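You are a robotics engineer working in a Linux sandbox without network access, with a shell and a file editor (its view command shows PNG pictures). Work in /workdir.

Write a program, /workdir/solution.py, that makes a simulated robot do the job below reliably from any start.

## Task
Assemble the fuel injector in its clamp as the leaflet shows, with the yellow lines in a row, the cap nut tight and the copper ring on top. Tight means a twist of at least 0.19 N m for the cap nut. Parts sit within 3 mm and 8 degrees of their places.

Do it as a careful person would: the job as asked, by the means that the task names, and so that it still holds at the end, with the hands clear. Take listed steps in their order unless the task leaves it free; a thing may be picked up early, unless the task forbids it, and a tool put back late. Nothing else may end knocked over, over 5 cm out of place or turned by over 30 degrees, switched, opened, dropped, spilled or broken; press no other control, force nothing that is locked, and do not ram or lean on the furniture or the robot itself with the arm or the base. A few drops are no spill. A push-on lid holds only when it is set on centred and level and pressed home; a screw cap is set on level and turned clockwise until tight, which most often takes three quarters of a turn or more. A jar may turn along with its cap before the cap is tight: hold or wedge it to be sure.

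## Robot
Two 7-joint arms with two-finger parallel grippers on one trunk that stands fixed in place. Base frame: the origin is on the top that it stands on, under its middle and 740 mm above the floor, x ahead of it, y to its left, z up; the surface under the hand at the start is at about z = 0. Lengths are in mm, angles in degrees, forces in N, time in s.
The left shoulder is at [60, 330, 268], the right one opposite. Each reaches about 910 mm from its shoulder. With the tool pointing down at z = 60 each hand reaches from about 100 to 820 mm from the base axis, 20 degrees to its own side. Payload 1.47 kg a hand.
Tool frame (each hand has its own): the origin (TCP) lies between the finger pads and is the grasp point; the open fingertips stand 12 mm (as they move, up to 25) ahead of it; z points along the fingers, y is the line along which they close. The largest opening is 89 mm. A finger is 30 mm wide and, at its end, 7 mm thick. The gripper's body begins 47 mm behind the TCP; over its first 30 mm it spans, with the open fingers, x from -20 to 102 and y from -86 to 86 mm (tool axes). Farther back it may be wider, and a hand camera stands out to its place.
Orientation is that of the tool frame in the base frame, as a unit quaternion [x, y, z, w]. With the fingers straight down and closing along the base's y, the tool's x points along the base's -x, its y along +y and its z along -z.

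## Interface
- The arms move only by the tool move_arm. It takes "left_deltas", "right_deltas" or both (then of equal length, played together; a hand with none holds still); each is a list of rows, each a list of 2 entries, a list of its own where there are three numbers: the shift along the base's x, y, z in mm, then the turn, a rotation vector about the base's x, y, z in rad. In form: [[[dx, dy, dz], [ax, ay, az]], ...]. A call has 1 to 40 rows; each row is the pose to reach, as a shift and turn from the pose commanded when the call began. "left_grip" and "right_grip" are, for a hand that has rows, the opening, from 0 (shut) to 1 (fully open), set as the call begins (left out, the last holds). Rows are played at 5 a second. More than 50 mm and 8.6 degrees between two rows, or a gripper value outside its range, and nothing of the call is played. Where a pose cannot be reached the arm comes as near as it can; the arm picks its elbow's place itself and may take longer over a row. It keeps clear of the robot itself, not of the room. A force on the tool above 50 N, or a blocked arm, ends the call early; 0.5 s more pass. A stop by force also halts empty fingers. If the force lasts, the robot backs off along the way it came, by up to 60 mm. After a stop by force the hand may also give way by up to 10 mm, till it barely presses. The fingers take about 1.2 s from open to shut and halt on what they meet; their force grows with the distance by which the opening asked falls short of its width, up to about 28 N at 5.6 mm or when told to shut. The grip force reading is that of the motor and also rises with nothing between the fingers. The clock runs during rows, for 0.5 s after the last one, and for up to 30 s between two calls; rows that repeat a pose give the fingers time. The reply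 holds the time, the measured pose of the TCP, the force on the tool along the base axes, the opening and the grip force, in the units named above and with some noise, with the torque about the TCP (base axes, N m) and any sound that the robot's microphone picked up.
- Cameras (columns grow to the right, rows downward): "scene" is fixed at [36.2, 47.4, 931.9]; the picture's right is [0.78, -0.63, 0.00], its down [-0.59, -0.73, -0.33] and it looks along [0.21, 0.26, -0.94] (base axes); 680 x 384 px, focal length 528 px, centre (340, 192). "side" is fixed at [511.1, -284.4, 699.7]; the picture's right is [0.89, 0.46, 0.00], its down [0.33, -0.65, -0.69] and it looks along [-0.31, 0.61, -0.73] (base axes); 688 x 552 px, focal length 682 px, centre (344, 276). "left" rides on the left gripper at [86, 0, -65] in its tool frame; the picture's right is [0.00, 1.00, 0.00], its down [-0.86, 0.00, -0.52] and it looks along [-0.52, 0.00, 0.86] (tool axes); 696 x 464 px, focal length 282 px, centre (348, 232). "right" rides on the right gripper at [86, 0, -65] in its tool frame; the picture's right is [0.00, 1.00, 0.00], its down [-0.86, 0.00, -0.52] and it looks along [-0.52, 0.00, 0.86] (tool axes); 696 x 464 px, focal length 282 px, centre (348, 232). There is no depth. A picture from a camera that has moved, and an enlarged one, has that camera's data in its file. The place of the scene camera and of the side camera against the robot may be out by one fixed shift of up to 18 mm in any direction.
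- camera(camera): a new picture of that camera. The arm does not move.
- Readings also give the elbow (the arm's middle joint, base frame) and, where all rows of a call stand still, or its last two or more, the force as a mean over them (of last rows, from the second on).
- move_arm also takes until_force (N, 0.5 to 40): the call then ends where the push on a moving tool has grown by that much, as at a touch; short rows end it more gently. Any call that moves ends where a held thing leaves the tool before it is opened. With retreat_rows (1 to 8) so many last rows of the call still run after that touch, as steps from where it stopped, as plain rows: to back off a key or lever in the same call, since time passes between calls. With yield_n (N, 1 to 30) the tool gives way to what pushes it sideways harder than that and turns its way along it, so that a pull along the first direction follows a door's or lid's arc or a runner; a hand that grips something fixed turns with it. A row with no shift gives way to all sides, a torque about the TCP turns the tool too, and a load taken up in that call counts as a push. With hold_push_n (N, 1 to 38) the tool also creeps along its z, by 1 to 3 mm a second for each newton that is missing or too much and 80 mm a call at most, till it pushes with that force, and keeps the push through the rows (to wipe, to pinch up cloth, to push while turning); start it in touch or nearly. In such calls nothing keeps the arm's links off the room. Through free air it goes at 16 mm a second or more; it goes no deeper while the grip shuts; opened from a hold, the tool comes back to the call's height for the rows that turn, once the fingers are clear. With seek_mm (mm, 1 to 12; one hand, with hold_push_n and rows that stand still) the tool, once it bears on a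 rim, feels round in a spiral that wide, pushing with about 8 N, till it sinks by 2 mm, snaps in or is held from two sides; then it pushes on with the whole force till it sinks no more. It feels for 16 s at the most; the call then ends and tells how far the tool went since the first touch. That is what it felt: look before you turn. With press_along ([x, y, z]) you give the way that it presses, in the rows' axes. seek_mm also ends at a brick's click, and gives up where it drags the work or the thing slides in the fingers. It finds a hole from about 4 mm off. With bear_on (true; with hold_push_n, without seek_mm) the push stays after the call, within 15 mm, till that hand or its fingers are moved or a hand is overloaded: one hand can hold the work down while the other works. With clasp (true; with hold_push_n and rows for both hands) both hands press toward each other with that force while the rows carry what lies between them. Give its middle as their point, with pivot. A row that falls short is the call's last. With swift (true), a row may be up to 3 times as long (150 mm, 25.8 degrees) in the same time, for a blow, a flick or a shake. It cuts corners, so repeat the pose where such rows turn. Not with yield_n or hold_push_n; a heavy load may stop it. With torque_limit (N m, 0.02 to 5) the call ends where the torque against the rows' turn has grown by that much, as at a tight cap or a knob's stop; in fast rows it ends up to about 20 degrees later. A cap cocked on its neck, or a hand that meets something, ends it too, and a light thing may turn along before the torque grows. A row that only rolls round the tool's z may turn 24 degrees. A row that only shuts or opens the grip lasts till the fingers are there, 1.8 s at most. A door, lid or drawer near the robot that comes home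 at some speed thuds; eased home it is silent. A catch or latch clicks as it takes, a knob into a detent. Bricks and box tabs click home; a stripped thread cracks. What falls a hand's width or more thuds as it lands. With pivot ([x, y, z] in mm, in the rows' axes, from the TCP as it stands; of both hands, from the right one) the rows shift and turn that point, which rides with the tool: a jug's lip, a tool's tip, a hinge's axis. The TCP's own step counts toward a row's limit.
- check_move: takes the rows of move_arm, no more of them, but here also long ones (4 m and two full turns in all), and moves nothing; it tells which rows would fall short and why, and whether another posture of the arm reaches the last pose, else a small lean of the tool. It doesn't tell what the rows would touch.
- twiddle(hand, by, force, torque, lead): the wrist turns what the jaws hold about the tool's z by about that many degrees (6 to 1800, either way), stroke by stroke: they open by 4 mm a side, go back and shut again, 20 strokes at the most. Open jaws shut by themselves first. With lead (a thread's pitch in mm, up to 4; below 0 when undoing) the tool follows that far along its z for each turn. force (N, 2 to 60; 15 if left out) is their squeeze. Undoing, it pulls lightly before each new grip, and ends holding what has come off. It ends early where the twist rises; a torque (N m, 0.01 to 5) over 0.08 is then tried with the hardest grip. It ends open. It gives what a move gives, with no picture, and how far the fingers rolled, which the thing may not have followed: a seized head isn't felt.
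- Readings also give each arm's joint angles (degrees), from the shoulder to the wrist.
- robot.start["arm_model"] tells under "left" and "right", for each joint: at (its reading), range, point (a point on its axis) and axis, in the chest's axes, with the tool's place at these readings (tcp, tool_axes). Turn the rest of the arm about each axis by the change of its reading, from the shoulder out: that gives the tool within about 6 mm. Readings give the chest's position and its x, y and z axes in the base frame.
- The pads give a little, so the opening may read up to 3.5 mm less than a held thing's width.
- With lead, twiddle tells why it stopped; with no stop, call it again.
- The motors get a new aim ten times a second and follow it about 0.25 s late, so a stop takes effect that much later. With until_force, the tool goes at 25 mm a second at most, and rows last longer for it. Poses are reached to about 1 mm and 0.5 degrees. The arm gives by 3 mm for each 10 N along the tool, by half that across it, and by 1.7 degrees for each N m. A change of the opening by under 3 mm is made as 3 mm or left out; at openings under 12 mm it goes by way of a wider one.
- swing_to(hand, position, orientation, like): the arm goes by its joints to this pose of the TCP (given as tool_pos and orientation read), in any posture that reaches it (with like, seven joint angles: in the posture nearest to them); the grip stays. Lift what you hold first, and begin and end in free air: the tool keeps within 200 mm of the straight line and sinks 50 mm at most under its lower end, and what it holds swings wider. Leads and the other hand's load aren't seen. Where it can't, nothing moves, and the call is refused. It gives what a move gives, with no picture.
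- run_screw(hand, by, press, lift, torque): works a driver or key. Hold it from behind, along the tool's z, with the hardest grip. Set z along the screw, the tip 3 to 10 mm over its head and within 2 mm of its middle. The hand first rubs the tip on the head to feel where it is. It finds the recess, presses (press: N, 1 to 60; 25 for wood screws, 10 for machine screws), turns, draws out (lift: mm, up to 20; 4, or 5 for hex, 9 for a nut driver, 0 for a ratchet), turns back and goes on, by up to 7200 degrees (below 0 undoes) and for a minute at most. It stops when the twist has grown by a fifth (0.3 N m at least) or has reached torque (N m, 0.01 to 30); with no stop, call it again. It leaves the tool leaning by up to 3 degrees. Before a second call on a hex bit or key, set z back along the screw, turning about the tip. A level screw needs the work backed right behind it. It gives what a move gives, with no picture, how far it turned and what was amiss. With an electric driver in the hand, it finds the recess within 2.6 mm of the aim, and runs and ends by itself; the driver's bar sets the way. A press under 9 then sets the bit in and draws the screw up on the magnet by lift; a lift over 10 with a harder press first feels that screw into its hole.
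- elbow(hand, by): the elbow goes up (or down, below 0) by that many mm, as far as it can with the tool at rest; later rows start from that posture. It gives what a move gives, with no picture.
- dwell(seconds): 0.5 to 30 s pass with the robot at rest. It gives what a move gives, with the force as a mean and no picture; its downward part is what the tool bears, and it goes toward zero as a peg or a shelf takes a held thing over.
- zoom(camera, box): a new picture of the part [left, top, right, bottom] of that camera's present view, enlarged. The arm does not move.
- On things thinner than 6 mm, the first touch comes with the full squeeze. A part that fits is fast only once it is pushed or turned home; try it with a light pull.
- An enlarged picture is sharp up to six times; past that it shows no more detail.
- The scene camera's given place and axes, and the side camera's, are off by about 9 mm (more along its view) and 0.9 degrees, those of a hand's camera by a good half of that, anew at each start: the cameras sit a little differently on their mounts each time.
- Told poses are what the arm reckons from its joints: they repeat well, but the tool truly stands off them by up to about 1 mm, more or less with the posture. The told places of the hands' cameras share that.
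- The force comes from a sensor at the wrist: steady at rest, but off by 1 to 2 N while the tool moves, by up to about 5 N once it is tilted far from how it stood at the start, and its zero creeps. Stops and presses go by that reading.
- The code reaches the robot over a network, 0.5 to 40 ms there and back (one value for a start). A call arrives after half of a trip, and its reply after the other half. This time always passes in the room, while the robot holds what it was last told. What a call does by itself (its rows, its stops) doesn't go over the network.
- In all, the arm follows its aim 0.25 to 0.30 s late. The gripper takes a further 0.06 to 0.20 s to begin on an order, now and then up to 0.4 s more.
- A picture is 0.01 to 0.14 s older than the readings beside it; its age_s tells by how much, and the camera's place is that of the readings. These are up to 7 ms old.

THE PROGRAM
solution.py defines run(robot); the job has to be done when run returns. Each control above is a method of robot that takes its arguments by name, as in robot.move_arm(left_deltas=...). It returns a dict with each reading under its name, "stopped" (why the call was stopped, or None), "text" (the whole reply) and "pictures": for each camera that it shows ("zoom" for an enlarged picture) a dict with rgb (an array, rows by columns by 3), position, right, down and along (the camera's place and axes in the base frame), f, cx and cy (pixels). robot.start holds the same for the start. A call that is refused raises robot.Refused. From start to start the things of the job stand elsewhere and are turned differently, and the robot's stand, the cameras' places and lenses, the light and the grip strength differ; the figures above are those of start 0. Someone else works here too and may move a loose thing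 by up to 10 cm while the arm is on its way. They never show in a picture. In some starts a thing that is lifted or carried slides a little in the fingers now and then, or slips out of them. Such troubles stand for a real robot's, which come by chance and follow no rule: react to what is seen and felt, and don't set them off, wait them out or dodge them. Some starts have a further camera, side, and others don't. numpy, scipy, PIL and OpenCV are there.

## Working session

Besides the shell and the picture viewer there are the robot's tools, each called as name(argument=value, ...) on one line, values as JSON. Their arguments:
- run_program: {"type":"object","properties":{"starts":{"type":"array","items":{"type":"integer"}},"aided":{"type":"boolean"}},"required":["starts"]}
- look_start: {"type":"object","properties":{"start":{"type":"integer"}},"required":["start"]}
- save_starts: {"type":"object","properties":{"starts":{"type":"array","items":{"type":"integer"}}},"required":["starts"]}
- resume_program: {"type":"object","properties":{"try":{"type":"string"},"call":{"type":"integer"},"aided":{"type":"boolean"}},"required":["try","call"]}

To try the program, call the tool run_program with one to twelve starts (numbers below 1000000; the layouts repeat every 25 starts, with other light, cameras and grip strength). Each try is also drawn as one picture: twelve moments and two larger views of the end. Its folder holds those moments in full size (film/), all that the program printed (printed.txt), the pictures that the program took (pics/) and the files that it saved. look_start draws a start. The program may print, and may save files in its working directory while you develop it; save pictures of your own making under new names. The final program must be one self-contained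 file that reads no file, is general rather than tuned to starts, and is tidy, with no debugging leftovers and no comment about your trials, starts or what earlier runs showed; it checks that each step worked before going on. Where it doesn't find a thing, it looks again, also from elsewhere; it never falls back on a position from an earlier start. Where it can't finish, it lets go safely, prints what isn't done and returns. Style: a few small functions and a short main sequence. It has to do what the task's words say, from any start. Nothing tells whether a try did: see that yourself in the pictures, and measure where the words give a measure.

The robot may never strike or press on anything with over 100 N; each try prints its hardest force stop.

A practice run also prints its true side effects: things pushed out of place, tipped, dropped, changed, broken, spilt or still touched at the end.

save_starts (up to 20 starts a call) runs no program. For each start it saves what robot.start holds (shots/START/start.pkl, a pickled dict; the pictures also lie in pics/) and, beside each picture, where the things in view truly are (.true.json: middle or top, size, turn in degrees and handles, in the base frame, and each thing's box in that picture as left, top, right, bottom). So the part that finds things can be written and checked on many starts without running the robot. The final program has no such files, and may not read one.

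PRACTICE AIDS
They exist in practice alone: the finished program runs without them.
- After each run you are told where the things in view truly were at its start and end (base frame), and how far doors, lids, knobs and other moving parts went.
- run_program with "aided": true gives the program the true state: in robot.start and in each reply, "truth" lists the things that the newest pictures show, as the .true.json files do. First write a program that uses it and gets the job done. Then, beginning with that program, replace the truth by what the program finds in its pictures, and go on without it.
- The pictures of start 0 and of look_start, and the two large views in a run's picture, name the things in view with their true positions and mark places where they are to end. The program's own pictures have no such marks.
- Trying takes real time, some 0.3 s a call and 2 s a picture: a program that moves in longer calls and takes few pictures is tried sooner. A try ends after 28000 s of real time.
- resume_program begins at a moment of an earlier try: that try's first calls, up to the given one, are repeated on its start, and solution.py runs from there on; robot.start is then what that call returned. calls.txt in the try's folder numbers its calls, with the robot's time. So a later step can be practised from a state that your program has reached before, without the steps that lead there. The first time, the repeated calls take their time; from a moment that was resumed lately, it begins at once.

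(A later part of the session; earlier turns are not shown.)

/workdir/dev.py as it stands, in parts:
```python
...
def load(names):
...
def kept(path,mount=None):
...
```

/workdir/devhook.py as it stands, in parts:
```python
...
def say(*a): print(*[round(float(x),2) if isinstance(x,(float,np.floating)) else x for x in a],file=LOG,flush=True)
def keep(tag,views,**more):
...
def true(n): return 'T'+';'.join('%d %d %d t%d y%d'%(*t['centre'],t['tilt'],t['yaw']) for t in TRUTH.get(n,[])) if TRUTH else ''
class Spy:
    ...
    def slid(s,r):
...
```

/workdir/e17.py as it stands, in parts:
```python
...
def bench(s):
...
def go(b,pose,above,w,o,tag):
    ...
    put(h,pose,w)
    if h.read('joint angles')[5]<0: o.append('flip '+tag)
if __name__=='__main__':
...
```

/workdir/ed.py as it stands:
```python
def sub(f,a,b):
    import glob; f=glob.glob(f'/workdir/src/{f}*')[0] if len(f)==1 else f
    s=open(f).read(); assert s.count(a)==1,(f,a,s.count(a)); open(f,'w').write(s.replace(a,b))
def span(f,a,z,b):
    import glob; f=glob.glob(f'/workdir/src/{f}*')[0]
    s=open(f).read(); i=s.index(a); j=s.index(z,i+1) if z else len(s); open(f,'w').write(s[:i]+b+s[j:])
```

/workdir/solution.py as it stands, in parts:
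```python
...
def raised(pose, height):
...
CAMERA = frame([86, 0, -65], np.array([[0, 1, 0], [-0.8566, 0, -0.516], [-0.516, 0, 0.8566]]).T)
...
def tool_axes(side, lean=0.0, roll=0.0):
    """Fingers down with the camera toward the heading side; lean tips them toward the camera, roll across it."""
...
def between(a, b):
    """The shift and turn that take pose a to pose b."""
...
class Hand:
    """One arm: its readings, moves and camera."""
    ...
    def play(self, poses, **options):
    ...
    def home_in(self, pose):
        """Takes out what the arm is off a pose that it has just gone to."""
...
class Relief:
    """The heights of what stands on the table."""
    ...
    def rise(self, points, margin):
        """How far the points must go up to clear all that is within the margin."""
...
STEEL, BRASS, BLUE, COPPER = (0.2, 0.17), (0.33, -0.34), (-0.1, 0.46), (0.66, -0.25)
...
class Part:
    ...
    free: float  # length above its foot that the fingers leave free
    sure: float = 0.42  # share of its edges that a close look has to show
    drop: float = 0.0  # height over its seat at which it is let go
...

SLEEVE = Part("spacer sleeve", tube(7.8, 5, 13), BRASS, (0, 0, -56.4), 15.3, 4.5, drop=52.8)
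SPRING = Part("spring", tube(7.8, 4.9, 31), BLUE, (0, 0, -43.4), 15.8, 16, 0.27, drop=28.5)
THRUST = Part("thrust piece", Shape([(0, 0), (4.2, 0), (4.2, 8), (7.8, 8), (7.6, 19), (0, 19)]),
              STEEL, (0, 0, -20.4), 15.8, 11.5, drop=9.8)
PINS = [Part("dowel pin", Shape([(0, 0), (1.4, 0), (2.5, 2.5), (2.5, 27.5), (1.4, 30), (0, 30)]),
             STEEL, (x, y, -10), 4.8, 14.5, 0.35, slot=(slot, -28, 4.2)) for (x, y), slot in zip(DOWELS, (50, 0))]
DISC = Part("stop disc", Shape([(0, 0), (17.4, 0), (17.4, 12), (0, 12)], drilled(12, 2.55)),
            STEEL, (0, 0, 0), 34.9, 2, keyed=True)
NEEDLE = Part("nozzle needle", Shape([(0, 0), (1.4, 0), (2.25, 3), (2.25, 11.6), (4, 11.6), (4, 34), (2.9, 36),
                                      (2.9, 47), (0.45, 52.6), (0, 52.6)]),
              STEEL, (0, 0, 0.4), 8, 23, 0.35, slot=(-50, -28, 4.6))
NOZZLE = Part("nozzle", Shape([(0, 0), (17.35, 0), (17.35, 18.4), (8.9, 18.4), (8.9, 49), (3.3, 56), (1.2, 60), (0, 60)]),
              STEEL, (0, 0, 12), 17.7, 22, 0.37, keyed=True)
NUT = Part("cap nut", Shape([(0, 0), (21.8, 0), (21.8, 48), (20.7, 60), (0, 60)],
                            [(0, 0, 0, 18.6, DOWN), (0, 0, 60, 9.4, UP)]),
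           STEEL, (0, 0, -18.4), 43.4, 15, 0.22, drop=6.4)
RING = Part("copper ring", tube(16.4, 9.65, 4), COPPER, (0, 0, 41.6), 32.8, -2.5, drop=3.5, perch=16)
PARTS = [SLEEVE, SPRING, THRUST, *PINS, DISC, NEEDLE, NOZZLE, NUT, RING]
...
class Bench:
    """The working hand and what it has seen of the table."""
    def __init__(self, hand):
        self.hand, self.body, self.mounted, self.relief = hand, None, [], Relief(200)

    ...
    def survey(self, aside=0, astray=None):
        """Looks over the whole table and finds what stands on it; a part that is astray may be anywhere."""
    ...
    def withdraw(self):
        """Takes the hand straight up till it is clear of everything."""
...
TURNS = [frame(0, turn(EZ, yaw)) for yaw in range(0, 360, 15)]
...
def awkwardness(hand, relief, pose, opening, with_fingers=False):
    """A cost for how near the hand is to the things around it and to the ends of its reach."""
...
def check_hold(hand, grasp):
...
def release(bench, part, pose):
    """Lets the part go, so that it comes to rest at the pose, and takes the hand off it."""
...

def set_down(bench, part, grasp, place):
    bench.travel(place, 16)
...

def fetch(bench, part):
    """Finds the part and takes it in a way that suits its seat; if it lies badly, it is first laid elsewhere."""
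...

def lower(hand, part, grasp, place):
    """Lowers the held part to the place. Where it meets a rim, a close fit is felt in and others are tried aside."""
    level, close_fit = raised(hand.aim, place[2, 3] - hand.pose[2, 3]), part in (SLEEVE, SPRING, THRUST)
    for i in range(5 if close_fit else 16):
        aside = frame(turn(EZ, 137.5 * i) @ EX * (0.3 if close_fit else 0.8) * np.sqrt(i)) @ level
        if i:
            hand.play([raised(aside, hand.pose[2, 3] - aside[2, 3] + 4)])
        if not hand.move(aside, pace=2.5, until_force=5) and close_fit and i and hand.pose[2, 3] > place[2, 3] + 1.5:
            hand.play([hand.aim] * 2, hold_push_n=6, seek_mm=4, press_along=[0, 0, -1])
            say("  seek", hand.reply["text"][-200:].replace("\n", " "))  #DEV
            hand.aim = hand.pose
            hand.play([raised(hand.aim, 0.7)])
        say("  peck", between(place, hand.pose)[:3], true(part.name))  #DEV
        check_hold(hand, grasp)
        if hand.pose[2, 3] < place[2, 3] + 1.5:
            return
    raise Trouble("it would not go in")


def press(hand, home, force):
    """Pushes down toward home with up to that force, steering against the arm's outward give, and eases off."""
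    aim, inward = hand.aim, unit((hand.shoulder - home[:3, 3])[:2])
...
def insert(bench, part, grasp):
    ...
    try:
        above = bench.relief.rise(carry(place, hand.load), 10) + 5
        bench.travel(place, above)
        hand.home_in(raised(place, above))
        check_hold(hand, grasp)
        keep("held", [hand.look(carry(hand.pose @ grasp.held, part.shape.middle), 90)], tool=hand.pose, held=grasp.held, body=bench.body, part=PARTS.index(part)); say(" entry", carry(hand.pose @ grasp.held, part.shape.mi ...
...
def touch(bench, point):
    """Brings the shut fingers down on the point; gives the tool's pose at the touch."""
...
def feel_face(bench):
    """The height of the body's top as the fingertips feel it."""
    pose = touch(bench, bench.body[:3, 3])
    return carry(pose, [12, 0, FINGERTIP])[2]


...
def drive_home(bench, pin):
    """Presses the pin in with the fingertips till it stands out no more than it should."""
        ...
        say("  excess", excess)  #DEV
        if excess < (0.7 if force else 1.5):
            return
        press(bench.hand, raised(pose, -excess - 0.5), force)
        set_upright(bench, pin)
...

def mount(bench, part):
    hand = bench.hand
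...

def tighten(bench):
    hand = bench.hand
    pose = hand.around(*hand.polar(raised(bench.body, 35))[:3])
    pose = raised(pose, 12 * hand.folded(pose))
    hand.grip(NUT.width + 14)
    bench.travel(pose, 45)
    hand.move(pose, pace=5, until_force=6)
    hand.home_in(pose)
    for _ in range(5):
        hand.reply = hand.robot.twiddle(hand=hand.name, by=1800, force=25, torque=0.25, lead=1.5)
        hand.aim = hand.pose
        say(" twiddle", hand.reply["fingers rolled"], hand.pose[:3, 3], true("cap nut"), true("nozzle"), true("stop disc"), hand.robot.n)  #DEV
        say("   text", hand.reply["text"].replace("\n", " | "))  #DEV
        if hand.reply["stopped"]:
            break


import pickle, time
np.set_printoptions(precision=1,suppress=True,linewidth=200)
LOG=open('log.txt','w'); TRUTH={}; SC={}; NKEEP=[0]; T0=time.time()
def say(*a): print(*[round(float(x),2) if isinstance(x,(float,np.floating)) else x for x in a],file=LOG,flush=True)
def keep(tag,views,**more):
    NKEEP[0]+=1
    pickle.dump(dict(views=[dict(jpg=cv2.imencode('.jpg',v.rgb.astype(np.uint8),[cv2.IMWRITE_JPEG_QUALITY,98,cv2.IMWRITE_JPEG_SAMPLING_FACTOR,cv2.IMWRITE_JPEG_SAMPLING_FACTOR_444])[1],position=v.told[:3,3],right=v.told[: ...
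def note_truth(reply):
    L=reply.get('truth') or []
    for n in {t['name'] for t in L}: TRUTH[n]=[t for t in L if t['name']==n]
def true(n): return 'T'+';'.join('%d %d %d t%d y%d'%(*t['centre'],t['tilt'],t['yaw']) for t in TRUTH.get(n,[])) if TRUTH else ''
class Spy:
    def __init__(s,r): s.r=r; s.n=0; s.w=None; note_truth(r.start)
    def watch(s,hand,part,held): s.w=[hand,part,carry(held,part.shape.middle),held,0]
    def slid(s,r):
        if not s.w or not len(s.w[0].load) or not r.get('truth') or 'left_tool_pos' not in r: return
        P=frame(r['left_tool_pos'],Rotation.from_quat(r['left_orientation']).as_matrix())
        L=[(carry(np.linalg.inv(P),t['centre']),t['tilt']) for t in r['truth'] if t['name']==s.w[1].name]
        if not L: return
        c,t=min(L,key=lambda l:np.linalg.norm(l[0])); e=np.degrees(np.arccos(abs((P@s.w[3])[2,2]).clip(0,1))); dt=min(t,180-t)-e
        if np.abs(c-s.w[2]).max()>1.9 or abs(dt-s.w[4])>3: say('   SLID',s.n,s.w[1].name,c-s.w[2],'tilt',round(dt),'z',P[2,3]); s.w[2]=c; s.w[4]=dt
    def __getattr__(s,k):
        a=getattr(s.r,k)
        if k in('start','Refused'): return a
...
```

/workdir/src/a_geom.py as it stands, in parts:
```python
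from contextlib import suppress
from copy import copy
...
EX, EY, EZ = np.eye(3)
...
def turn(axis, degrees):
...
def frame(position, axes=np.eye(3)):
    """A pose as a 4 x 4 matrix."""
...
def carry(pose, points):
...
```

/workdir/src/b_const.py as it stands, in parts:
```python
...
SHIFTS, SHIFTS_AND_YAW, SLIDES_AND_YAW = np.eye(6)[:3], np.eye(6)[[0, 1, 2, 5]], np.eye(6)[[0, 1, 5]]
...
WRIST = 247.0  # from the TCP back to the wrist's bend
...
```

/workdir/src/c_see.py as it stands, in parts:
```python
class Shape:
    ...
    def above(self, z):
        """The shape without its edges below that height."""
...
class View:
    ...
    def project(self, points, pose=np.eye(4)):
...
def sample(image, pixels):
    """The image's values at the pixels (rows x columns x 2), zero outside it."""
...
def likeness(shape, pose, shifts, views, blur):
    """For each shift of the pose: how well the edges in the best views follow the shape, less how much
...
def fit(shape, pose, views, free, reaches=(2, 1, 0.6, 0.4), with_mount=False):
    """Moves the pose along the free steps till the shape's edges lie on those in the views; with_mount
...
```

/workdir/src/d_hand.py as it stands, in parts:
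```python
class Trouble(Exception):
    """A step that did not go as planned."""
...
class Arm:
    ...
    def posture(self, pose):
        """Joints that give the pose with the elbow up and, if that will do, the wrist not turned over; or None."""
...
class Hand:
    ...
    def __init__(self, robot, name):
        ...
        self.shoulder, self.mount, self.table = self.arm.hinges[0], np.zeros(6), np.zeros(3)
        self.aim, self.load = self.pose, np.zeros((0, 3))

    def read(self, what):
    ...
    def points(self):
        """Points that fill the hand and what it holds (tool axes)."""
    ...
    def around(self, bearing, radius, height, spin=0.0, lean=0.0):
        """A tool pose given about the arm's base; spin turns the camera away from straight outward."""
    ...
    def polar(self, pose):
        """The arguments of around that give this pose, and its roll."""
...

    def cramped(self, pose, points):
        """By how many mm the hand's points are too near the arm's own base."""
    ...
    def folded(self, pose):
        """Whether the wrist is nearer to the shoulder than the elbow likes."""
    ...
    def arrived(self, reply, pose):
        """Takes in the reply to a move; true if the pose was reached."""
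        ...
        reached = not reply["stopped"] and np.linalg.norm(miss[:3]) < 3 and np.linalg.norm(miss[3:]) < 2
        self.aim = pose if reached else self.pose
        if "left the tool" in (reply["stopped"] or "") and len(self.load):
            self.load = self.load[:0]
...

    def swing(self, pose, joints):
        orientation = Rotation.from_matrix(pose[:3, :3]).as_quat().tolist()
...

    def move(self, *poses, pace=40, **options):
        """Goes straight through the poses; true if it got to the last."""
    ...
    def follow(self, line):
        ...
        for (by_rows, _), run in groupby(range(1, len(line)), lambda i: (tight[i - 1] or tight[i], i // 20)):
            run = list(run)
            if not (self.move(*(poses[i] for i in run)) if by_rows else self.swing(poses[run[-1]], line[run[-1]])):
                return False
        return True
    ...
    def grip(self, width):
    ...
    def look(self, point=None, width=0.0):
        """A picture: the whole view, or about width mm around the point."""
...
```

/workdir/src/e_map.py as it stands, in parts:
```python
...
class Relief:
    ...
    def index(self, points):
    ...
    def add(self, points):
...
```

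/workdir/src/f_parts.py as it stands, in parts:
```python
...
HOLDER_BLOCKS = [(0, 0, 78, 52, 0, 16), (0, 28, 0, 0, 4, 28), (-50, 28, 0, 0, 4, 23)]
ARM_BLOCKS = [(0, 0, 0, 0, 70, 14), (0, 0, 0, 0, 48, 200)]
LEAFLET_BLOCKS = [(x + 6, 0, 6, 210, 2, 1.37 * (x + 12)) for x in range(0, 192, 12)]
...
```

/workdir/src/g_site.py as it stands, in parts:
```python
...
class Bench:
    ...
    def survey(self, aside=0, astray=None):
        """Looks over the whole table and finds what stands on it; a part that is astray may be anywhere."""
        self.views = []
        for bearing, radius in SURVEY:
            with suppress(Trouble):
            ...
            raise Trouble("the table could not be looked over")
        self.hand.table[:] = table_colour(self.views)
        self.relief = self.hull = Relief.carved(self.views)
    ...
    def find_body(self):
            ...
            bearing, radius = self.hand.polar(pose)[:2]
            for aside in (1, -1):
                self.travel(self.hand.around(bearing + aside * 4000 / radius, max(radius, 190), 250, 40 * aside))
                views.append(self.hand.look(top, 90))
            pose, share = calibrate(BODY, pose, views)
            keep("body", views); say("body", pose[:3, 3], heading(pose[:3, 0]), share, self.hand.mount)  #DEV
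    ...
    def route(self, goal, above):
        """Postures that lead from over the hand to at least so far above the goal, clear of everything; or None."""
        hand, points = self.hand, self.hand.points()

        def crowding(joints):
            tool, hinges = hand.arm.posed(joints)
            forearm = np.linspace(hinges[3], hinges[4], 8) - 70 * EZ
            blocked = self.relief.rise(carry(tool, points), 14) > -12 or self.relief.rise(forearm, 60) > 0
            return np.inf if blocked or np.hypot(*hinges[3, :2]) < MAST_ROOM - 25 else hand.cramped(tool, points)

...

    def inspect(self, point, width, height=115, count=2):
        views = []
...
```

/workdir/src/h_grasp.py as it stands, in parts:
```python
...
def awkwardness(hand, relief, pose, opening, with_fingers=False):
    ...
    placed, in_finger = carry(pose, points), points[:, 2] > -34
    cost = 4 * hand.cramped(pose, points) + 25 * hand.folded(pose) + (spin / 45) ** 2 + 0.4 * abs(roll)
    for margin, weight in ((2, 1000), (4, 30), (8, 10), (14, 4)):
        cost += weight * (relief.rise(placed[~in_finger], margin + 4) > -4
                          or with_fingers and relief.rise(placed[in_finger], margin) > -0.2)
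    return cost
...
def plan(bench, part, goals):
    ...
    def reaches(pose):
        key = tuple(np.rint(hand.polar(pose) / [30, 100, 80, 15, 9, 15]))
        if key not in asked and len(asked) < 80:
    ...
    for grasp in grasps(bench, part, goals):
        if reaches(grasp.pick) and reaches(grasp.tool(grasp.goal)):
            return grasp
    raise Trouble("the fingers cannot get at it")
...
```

View /workdir/v/a.png

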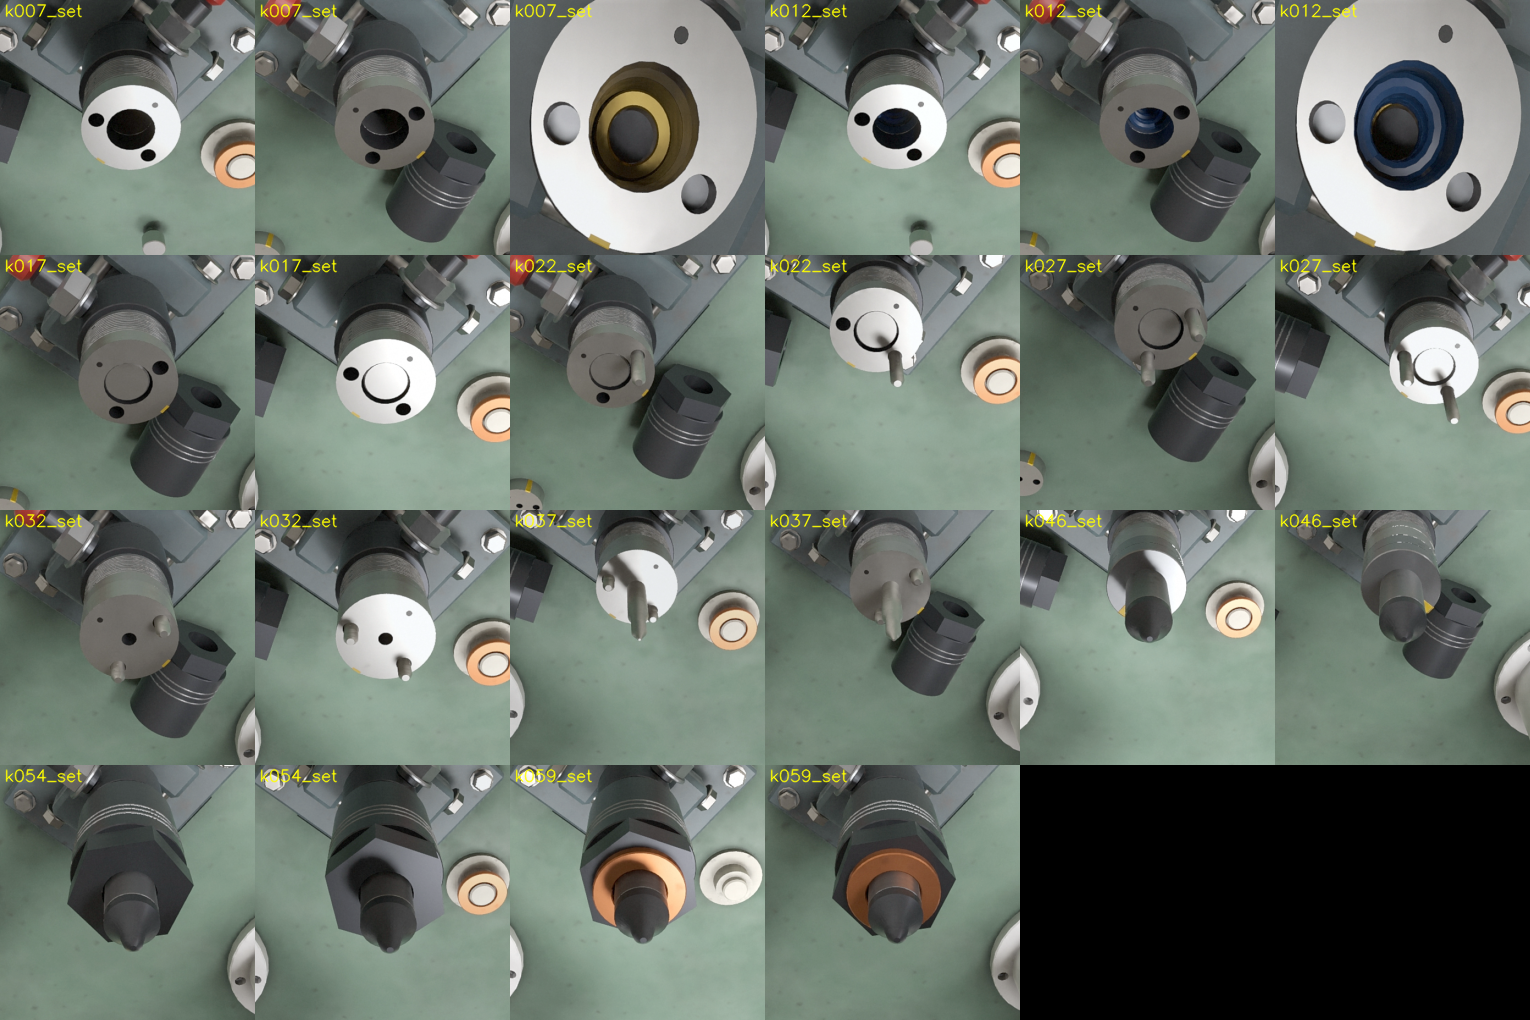

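```bash
cd /workdir && cat > e31.py <<'E'
import dev; dev.load('abcdefghi'); from dev import *
np.set_printoptions(precision=1)
SHOW={SLEEVE:12,SPRING:30,THRUST:18,PINS[0]:12,PINS[1]:12,DISC:11,NEEDLE:13,NOZZLE:17,NUT:30,RING:3}
def score(part,body,views):
    seat=body@frame(part.seat); sh=part.shape.above(SHOW[part]); V=views[2:] if part in (SLEEVE,SPRING) and views[2:] else views[:2]
    pose,share=fit(sh,seat,V,SHIFTS if len(V)>1 else SHIFTS[:2],(1.5,0.8,0.5))
    top=carry(seat,part.shape.height*EZ); ring=top+np.array([turn(EZ,a)@EX for a in range(0,360,10)])*0.82*part.shape.radius
    col=np.median(np.concatenate([sample(v.colour,v.project(ring)[None])[0] for v in V]),0)-V[0].table
    return '%d/%d(%.1f,%.1f)'%(100*share,100*likeness(sh,pose,np.zeros((1,3)),V,0.4)[0],np.linalg.norm((pose-seat)[:2,3]),(pose-seat)[2,3])+(str(col.round(2)) if part in (SLEEVE,SPRING,THRUST,RING) else '')
pos={};neg={}
for f in sorted(glob.glob('runs/%s/k*_set.pkl'%sys.argv[1])):
    d=kept(f); i=d['part']; pos.setdefault(i,[]).append(score(PARTS[i],d['body'],d['views']))
    if i<9: neg.setdefault(i+1,[]).append(score(PARTS[i+1],d['body'],d['views']))
for i in range(10): print(PARTS[i].name,'\n  +',' '.join(pos[i]),'\n  -',' '.join(neg.get(i,[])))
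E
python e31.py '03[46]_*'; grep -n "short\|commanded" runs/03*/calls.txt | head -5; sed -n 1,5p runs/036_start26/calls.txt | cut -c1-300
```

```text
spacer sleeve 
  + 79/66(0.6,0.0)[ 0.4 -0.6 -0.1] 75/71(1.0,0.0)[ 0.4 -0.5 -0.2] 73/60(0.7,0.0)[ 0.5 -0.6 -1. ] 83/66(0.2,0.0)[ 0.4 -0.6 -0.1] 73/60(0.7,0.0)[ 0.4 -0.6 -0.9] 78/58(0.7,0.0)[ 0.5 -0.6 -1. ] 
  - 
spring 
  + 58/22(0.5,0.0)[-0.3  0.7 -1.4] 52/18(0.6,0.0)[-0.2  0.6 -1.4] 74/37(0.7,0.0)[ 0.   0.5 -0.9] 51/25(0.7,0.0)[-0.2  0.6 -0.9] 68/29(0.4,0.0)[ 0.1  0.4 -0.5] 
  - 58/21(0.4,0.0)[ 0.5 -0.6 -1.2] 55/31(0.9,0.0)[ 0.5 -0.5 -1.7] 61/20(0.7,0.0)[ 0.5 -0.6 -1.4] 59/20(0.7,0.0)[ 0.5 -0.6 -1.2] 39/11(0.6,0.0)[ 0.5 -0.5 -1.8] 51/20(0.4,0.0)[ 0.5 -0.7 -1.3]
thrust piece 
  + 97/69(0.6,1.1)[0.2 0.1 0.3] 76/56(0.6,0.7)[0.2 0.2 0.1] 87/67(0.4,0.6)[0.2 0.2 0.6] 95/62(0.5,0.8)[0.2 0.1 0.2] 96/70(0.4,0.4)[0.2 0.2 0.3] 
  - 38/24(1.3,2.9)[ 0.   0.5 -2. ] 37/33(1.4,2.4)[ 0.3  0.2 -2. ] 40/34(1.9,2.8)[-0.   0.6 -2.2] 33/24(0.8,1.4)[ 0.   0.5 -2.1] 33/24(0.9,1.4)[-0.1  0.6 -2.4]
dowel pin 
  + 72/47(0.3,0.1) 66/42(0.5,0.0) 71/41(0.4,-0.4) 68/43(0.3,0.3) 75/40(0.9,0.3) 
  - 11/6(1.0,2.2) 9/3(0.2,-1.8) 6/1(1.2,1.5) 8/1(0.5,1.7) 7/0(0.5,0.2)
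dowel pin 
  + 69/43(0.2,0.3) 61/37(0.6,0.4) 62/39(0.5,0.9) 64/38(0.8,0.2) 73/41(0.2,0.2) 
  - 10/3(0.5,1.4) 9/5(1.1,2.6) 11/5(1.2,2.1) 10/4(0.4,-0.3) 10/5(0.8,1.9)
stop disc 
  + 78/51(0.5,0.1) 82/53(0.3,0.0) 81/55(0.4,0.0) 74/50(0.4,0.3) 85/52(0.8,0.4) 
  - 14/0(0.5,0.2) 15/2(0.6,1.5) 18/0(0.7,0.3) 16/3(0.6,0.7) 15/1(0.4,0.3)
nozzle needle 
  + 58/32(0.7,0.4) 64/37(0.3,0.5) 57/31(0.2,-0.3) 51/32(0.3,0.2) 60/33(0.5,0.1) 
  - 7/1(0.6,-1.3) 7/3(0.1,2.2) 5/2(0.8,0.4) 7/1(0.8,-1.5) 7/3(1.2,-1.1)
nozzle 
  + 64/45(0.3,-1.1) 65/40(0.2,-0.6) 67/45(0.4,-0.7) 67/42(0.4,-0.6) 
  - 6/-16(0.2,-0.3) 4/-17(0.7,-1.4) 10/-14(1.0,1.9) 6/-16(0.3,-0.0) 10/-15(0.6,1.0)
cap nut 
  + 33/17(0.4,0.0) 34/19(0.3,-0.3) 32/20(0.6,0.5) 
  - 13/5(0.4,-0.9) 10/-10(0.2,-0.0) 15/5(0.6,-0.6) 9/-9(0.8,0.8)
copper ring 
  + 65/53(0.3,1.0)[ 0.7 -0.3 -0.7] 63/51(0.2,0.7)[ 0.7 -0.3 -0.7] 67/48(0.1,0.3)[ 0.7 -0.3 -0.4] 
  - 23/11(0.3,-0.9)[ 0.2  0.2 -1.2] 22/11(0.0,-0.7)[ 0.2  0.2 -1.2] 13/4(0.5,0.7)[ 0.2  0.2 -1.1]
1 3.3 s swing_to
2 5.4 s swing_to
3 7.0 s swing_to
4 7.7 s move_arm
5 7.7 s camera
```

```bash
cd /workdir
cat > /tmp/p1.py <<'E'
import sys; sys.path.insert(0,'/workdir')
from ed import *
sub('f','ARM_BLOCKS = [(0, 0, 0, 0, 70, 14), (0, 0, 0, 0, 48, 200)]','ARM_BLOCKS = [(0, 0, 0, 0, 70, 14), (0, 0, 0, 0, 48, 100)]')
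sub('a','from contextlib import suppress','from collections import Counter\nfrom contextlib import suppress')
# hand
sub('d','self.aim, self.load = self.pose, np.zeros((0, 3))','self.aim, self.load, self.tried = self.pose, np.zeros((0, 3)), Counter()')
sub('d','''    def cramped(self''','''    def stance(self, pose):
        """What poses that are much alike have in common."""
        return tuple(np.rint(self.polar(pose) / [30, 100, 80, 15, 9, 15]))

    def cramped(self''')
sub('d','''        self.aim = pose if reached else self.pose
''','''        held_up = not reply["stopped"] and np.linalg.norm(self.read("contact_force")) > 1.2 * np.linalg.norm(miss[:3]) + 2
        self.aim = pose if reached or held_up else self.pose
''')
span('d','    def swing(','    def move(','''    def swing(self, poses, joints):
        """Goes to the last pose by the joints or, if that is refused, by rows through them all."""
        position, orientation = poses[-1][:3, 3].tolist(), Rotation.from_matrix(poses[-1][:3, :3]).as_quat().tolist()
        try:
            reply = self.robot.swing_to(hand=self.name, position=position, orientation=orientation, like=list(joints))
        except self.robot.Refused:
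            say("   REFUSED", self.robot.n, self.polar(poses[-1]).round(), joints.round(), np.round(self.read("joint angles")))  #DEV
            return self.move(*poses)
        if np.abs(joints - reply[self.name + "_joint angles"])[3:].max() > 8: say("   POSTURE", self.robot.n, joints.round(), reply[self.name + "_joint angles"])  #DEV
        return self.arrived(reply, poses[-1])

''')
sub('d','''            run = list(run)
            if not (self.move(*(poses[i] for i in run)) if by_rows else self.swing(poses[run[-1]], line[run[-1]])):''','''            run = list(run)
            way = [poses[i] for i in run]
            if not (self.move(*way) if by_rows else self.swing(way, line[run[-1]])):''')
# route
sub('g','''        hand, points = self.hand, self.hand.points()

        def crowding''','''        hand, points, room = self.hand, self.hand.points(), 12 + SLIP * bool(len(self.hand.load))

        def crowding''')
sub('g','14) > -12 or','14) > -room or')
sub('b','MAST_ROOM','SLIP = 20.0  # how far a held part may have slid down in the fingers\nMAST_ROOM')
span('g','    def inspect(',None,'''    def pictures(self, poses, point, width):
        """Views of the point from those of the tool poses that the hand gets to."""
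        views = []
        for pose in poses:
            with suppress(Trouble):
                self.travel(pose)
                self.hand.grip(89)
                views.append(self.hand.look(point, width))
        if 2 * len(views) < len(poses):
            raise Trouble("the camera could not be brought there")
        return views

    def inspect(self, point, width, height=115, count=2):
        return self.pictures(self.lookouts(point, height, count), point, width)
''')
span('g','        self.views = []\n','        self.hand.table[:]','''        poses = [self.hand.around(bearing - aside, radius, 330, 0, 20) for bearing, radius in SURVEY]
        self.views = self.pictures(poses, None, 0)
''')
span('g','            for aside in (1, -1):','            pose, share = calibrate','''            views += self.pictures([self.hand.around(bearing + aside * 4000 / radius, max(radius, 190), 250, 40 * aside)
                                    for aside in (1, -1)], top, 90)
''')
# grasp
sub('h','''    cost = 4 * hand.cramped(pose, points) + 25 * hand.folded(pose) + (spin / 45) ** 2 + 0.4 * abs(roll)
''','''    cost = 4 * hand.cramped(pose, points) + 25 * hand.folded(pose) + (spin / 45) ** 2 + 0.4 * abs(roll)
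    wrist_out = np.hypot(*(carry(pose, -WRIST * EZ) - hand.shoulder)[:2])
    cost += 0.2 * (1 + pose[2, 2]) * max(0, 250 - wrist_out) + 6 * hand.tried[hand.stance(pose)]
''')
sub('h','key = tuple(np.rint(hand.polar(pose) / [30, 100, 80, 15, 9, 15]))','key = hand.stance(pose)')
sub('h','''        if reaches(grasp.pick) and reaches(grasp.tool(grasp.goal)):
            return grasp''','''        ends = grasp.pick, grasp.tool(grasp.goal)
        if all(map(reaches, ends)):
            hand.tried.update(map(hand.stance, ends))
            return grasp''')
E
python /tmp/p1.py && sed -i "s/if h.read('joint angles')\[5\]<0/if h.read('joint angles') is not None and h.read('joint angles')[5]<0/" e17.py && time ./par e17.py $(seq 0 24) | sort -n
```

```text
0 R261 t25
1 R208 VIA survey95 01 | RELAY ap nut 120 w60 r126 7/0/0>75/0 | flip ap nut.pick | ap nut 22 w43 r301 -14/-36/0>84/54 t34
2 R302 t22
3 R161 sleeve 38 w15 r168 51/-36/0>-4/-36 | spring 35 w15 r454 -36/0/0>77/90 | nozzle 40 w17 r106 20/-27/0>-105/-27 t37
4 R289 flip ap nut.pick t25
5 R135 t27
6 R299 ap nut 33 w43 r401 -77/0/0>-68/90 t31
7 R185 sleeve 41 w15 r297 -26/0/0>83/90 t29
8 R248 VIA survey95 01 | sleeve 40 w15 r321 60/0/0>67/90 | ap nut 50 w43 r121 38/0/30>-82/-90 t29
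9 R232 ap nut 36 w43 r218 -25/-27/15>-67/63 t24
10 R184 ap nut 45 w43 r221 31/0/30>80/90 t27
11 R308 sleeve 58 w15 r254 -162/0/0>-3/0 t27
12 R278 flip ap nut.pick t22
13 R299 t27
14 R290 t26
15 R319 ap nut 35 w43 r408 -60/9/-15>-37/-81 t33
16 R347 VIA survey95 10 | VIA survey62 01 t20
17 R300 t22
18 R242 t23
19 R229 t21
20 R242 t26
21 R228 t24
22 R235 VIA survey95 01 | sleeve 33 w15 r338 158/0/0>1/0 | ap nut 55 w43 r154 -115/0/-30>-69/-90 t29
23 R210 VIA survey95 01 | ap nut 45 w43 r147 109/45/-15>-1/-45 | flip ap nut.pick t23
24 R222 VIA survey95 01 t33
real	5m43.471s
user	11m14.546s
sys	0m0.362s
```

```bash
cd /workdir && cat > e32.py <<'E'
from e17 import *
np.set_printoptions(precision=0)
for a in sys.argv[1:]:
    s,n=a.split(':'); part=eval(n); b=bench(int(s)); h=b.hand
    for p in PARTS[:PARTS.index(part)]: b.places[p]=b.seat(p)
    seen=set(); print('==',a,h.polar(b.places[part])[:2],h.polar(b.body)[:2])
    for g in grasps(b,part,seat_goals(b,part)+table_goals(b,part)):
        k=h.stance(g.pick)
        if k in seen: continue
        seen.add(k); print('%d'%g.cost,h.polar(g.pick),h.arm.posture(g.pick),h.polar(g.tool(g.goal))[2:])
        if len(seen)>4: break
E
./par e32.py 4:NUT 12:NUT 23:NUT 1:NUT 11:SLEEVE
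```

```text
== 12:NUT [-67. 369.] [-23. 278.]
21 [-67. 330. 32. -5. 27. 0.] [ 61. 3. -0. 176. -11. -26. 0.] [128. -2. -63. 0.]
21 [-67. 328. 30. -5. 36. 0.] [ 61. 15. -0. 178. -8. -50. -3.] [130. -2. -54. 0.]
22 [-67. 326. 35. -5. 45. 0.] [ 60. 30. 0. 178. -8. -73. -6.] [132. -2. -45. 0.]
22 [-67. 332. 31. -5. 18. 0.] [ 93. -3. -33. 171. -18. -6. 7.] [125. -2. -72. 0.]
25 [-67. 336. 30. -5. 9. 0.] [ 67. -2. 0. 164. 4. 9. -8.] [122. -16. -81. 0.]
== 1:NUT [ 29. 127.] [ -0. 209.]
88 [ 15. 128. 29. 7. -5. -0.] None [29. 75. 10. -0.]
120 [ 15. 127. 29. 7. -0. -0.] [ 9. -10. -19. 168. 171. -22. -159.] [29. 75. -0. -0.]
163 [ 15. 126. 29. 7. 5. -0.] [ -2. -16. -6. 172. 171. -19. -156.] [29. 75. 5. -0.]
172 [ 15. 126. 35. 8. 5. -0.] [ -2. -18. -6. 172. 171. -21. -156.] [35. 75. 5. -0.]
184 [ 17. 133. 45. -85. 9. -15.] [ -34. 6. -0. 155. -170. -36. 71.] [114. 73. 99. 0.]
== 4:NUT [-54. 612.] [-29. 289.]
32 [-54. 570. 31. 1. 36. 0.] [ 55. 31. -0. 133. 4. -20. -2.] [130. -6. -54. -0.]
34 [-54. 572. 40. 1. 27. -15.] [ 56. 28. 0. 120. 73. 13. -63.] [128. -6. -63. 0.]
34 [-54. 570. 40. 1. 36. -15.] [ 39. 34. 0. 126. -59. -24. 54.] [130. -6. -54. -0.]
34 [-54. 575. 38. 1. 18. -15.] [ 53. 29. 0. 118. 44. 21. -38.] [125. -20. -72. 0.]
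36 [-54. 578. 38. 1. 9. -15.] [ 50. 31. 0. 110. 29. 33. -25.] [122. -35. -81. 0.]
== 23:NUT [-11. 144.] [ -7. 211.]
45 [-28. 147. 38. 109. 45. -15.] [ 82. 31. 0. 147. 149. -48. 20.] [132. -1. -45. -0.]
62 [-32. 149. 42. 112. 36. -15.] [ 41. -24. 35. 177. -18. 51. 171.] [141. -1. -54. 0.]
62 [-32. 151. 38. 113. 45. -15.] [ 83. 32. 0. 145. 150. -50. 19.] [142. -1. -45. -0.]
63 [-32. 150. 38. 112. 36. -15.] [ 83. 23. 0. 152. 148. -43. 20.] [141. -1. -54. 0.]
64 [-28. 146. 42. 109. 45. -15.] [ 82. 30. 0. 147. 150. -49. 19.] [132. -1. -45. -0.]
== 11:SLEEVE [-18. 264.] [-10. 309.]
58 [ -18. 255. 44. -162. -0. 0.] [ 18. -19. -0. 172. -0. 27. -162.] [131. -3. -0. 0.]
60 [ -18. 255. 44. -177. -0. 0.] [ 28. -19. -13. 172. -9. 27. -171.] [131. -3. -0. 0.]
65 [ -18. 257. 46. -147. 9. 0.] [ 16. -13. -0. 165. 8. 36. -156.] [133. -3. 9. 0.]
65 [ -19. 256. 44. -146. -0. 0.] [ 19. -18. -0. 172. -0. 26. -146.] [131. -3. -0. 0.]
73 [ -19. 258. 46. -131. 9. 0.] [ 15. -14. -0. 166. 11. 35. -144.] [133. -3. 9. 0.]
```

```bash
cd /workdir && cat > /tmp/p2.py <<'E'
import sys; sys.path.insert(0,'/workdir')
from ed import *
span('i','def set_down(','def fetch(','''def approach(bench, place, above):
    """Brings the held part to so far above the place, the last of the way by feel, in case it has slid."""
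    bench.travel(place, above + SLIP)
    if bench.hand.move(raised(place, above), pace=3, until_force=5):
        bench.hand.home_in(raised(place, above))


def set_down(bench, part, grasp, place):
    approach(bench, place, 16)
    bench.hand.move(place, pace=2.5, until_force=4)
    release(bench, part, bench.hand.pose @ grasp.held)


''')
span('i','def lower(','def press(','''def lower(hand, part, grasp, place):
    """Lowers the held part to the place. Where it meets a rim, a close fit is felt in and others are tried aside."""
    level, close_fit = raised(hand.aim, place[2, 3] - hand.pose[2, 3]), part in (SLEEVE, SPRING, THRUST)
    for i in range(5 if close_fit else 10):
        aside = frame(turn(EZ, 137.5 * i) @ EX * (0.3 if close_fit else 0.7) * np.sqrt(i)) @ level
        if i:
            hand.move(raised(hand.aim, 11), raised(aside, hand.pose[2, 3] - aside[2, 3] + 12), pace=6)
        if not hand.move(aside, pace=2.5, until_force=5) and close_fit and i and hand.pose[2, 3] > place[2, 3] + 1.5:
            hand.play([hand.aim] * 2, hold_push_n=6, seek_mm=4, press_along=[0, 0, -1])
            say("  seek", hand.reply["text"][-130:].replace("\\n", " "))  #DEV
            hand.aim = hand.pose
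            hand.play([raised(hand.aim, 0.7)])
        say("  peck", between(place, hand.pose)[:3], true(part.name))  #DEV
        check_hold(hand, grasp)
        if hand.pose[2, 3] < place[2, 3] + 1.5:
            return
    raise Trouble("it would not go in")


''')
sub('i','''        above = bench.relief.rise(carry(place, hand.load), 10) + 5
        bench.travel(place, above)
        hand.home_in(raised(place, above))
''','''        approach(bench, place, bench.relief.rise(carry(place, hand.load), 10) + 5)
''')
span('i','def mount(',None,'''def tighten(bench):
    """Screws the cap nut down till the twist is reached."""
    hand = bench.hand
    pose = hand.around(*hand.polar(raised(bench.body, 35))[:3])
    pose = raised(pose, 12 * hand.folded(pose))
    hand.grip(NUT.width + 14)
    bench.travel(pose, 45)
    if not hand.move(pose, pace=5, until_force=6):
        raise Trouble("the fingers do not go round it")
    hand.home_in(pose)
    for _ in range(5):
        hand.reply = hand.robot.twiddle(hand=hand.name, by=1800, force=25, torque=TIGHT, lead=1.5)
        hand.aim = hand.pose
        say(" twiddle", hand.reply["fingers rolled"], hand.pose[:3, 3], true("cap nut"), true("nozzle"), true("stop disc"), hand.robot.n)  #DEV
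        say("   text", hand.reply["text"].replace("\\n", " | "))  #DEV
        if "twist" in (hand.reply["stopped"] or ""):
            return bench.withdraw()
    raise Trouble("it did not get tight")


def evidence(bench, part):
    """How clearly the part shows in its seat: about 1 or more where it is there."""
    hand, seat, shape = bench.hand, bench.seat(part), part.shape
    top = carry(seat, 2 * shape.middle)
    if part in (SLEEVE, SPRING):
        over = [bench.body @ frame(135 * EZ, tool_axes(side)) @ frame(-CAMERA[:3, 3]) for side in range(0, 360, 15)]
        views = bench.pictures([min(over, key=lambda pose: awkwardness(hand, bench.relief, pose, 89))], top, 50)
    else:
        views = bench.inspect(top, 90, 70)
    pose, share = fit(shape.above(part.hidden), seat, views, SHIFTS[:len(views) + 1], (1.5, 0.8, 0.5))
    face = top + 0.82 * shape.radius * np.array(TURNS)[:, :3, 0]
    colour = np.median([sample(view.colour, view.project(face)[None]) for view in views], (0, 1, 2)) - hand.table
    tint = np.subtract(part.colour, STEEL)
    keep("set", views, body=bench.body, part=PARTS.index(part)); say(" set", share / part.sure, (pose - seat)[:3, 3], colour[:2].round(2), true(part.name), hand.robot.n)  #DEV
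    return share / part.sure * ((colour[:2] - STEEL - 0.3 * tint) @ tint >= 0 and np.linalg.norm(pose - seat) < 3)


def mount(bench, part):
    """Takes the part to its seat, makes it fast there and checks it."""
    if part not in bench.mounted:
        insert(bench, part, fetch(bench, part))
    if part in PINS:
        drive_home(bench, part)
    if part is NUT:
        tighten(bench)
    if evidence(bench, part) < 0.7:
        bench.mounted.remove(part)
        raise Trouble("it does not show in its seat")
    if part is THRUST:
        bench.face = feel_face(bench)
''')
sub('i','''        if excess < (0.7 if force else 1.5):
            return
''','''        if excess < (0.7 if force else 1.5):
            return bench.withdraw()
''')
sub('i','''    pose = touch(bench, bench.body[:3, 3])
''','''    pose = touch(bench, bench.body[:3, 3])
    bench.withdraw()
''')
sub('f','''    sure: float = 0.42''','''    hidden: float  # length above its foot that does not show once it is in its seat
    sure: float = 0.42''')
sub('f','15.3, 4.5, drop','15.3, 4.5, 12, drop')
sub('f','15.8, 16, 0.27','15.8, 16, 30, 0.27')
sub('f','15.8, 11.5, drop','15.8, 11.5, 18, drop')
sub('f','4.8, 14.5, 0.35','4.8, 14.5, 12, 0.35')
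sub('f','34.9, 2, keyed','34.9, 2, 11, keyed')
sub('f','8, 23, 0.35','8, 23, 13, 0.35')
sub('f','17.7, 22, 0.37','17.7, 22, 17, 0.37')
sub('f','43.4, 15, 0.22','43.4, 15, 30, 0.22')
sub('f','32.8, -2.5, drop','32.8, -2.5, 3, drop')
sub('b','SLIP =','TIGHT = 0.25  # N m; the cap nut needs 0.19\nSLIP =')
open('/workdir/src/j_main.py','w').write('''def let_go(bench):
    """Sets down whatever the fingers still hold, opens them and takes them clear."""
    hand = bench.hand
    if len(hand.load):
        hand.move(raised(hand.aim, -carry(hand.aim, hand.points())[:, 2].min()), pace=4, until_force=4)
        hand.load = hand.load[:0]
    hand.grip(hand.width + 8)
    bench.withdraw()


def persist(bench, part):
    """Mounts the part, and after a mishap takes a new look at everything and tries again; true if it is done."""
    bench.hand.tried.clear()
    for attempt in range(6):
        try:
            if attempt and bench.places and part not in bench.mounted and evidence(bench, part) > 1.15:
                bench.mounted.append(part)
            if attempt or not bench.places:
                bench.survey(5 * attempt, part if attempt else None)
            mount(bench, part)
            return True
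        except (Trouble, bench.hand.robot.Refused) as trouble:
            print(f"The {part.name}: {trouble}.")
            say("TROUBLE", part.name, trouble, bench.hand.polar(bench.hand.pose), bench.hand.width, true(part.name), bench.hand.robot.n)  #DEV
            with suppress(Trouble):
                let_go(bench)
    return False


def park(hand):
    """Takes the hand up and out of the way."""
    pose = hand.around(-16, 250, 330)
    hand.swing([pose], hand.arm.posture(pose))


def run(robot):
    robot = Spy(robot)  #DEV
    park(Hand(robot, "right"))
    bench = Bench(Hand(robot, "left"))
    for done, part in enumerate(PARTS):
        if not persist(bench, part):
            print("Not mounted:", ", ".join(part.name for part in PARTS[done:]))
            return
    bench.hand.move(raised(bench.hand.aim, 60))
    print("The injector is assembled and its cap nut is tight.")
    say("real", time.time() - T0, robot.n)  #DEV
''')
sub('g','self.hand, self.body, self.mounted, self.relief = hand, None, [], Relief(200)','self.hand, self.body, self.mounted, self.places, self.relief = hand, None, [], {}, Relief(200)')
E
python /tmp/p2.py && cat > mk <<'E'
#!/bin/bash
cd /workdir; for f in src/*.py devhook.py $1; do cat $f; echo; echo; done > solution.py; python -c "import solution"; rm -f log.txt
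E
cat > build.py <<'E'
import glob
parts=[''.join(l for l in open(f) if '#DEV' not in l).strip('\n') for f in sorted(glob.glob('/workdir/src/*.py'))]
s='\n\n\n'.join(parts)+'\n'
open('/workdir/solution.py','w').write(s)
print(len(s.splitlines()),'lines; longest',max(map(len,s.splitlines())))
E
./mk && python -m pyflakes solution.py 2>&1 | head
```

```text
python3.13: No module named pyflakes
```

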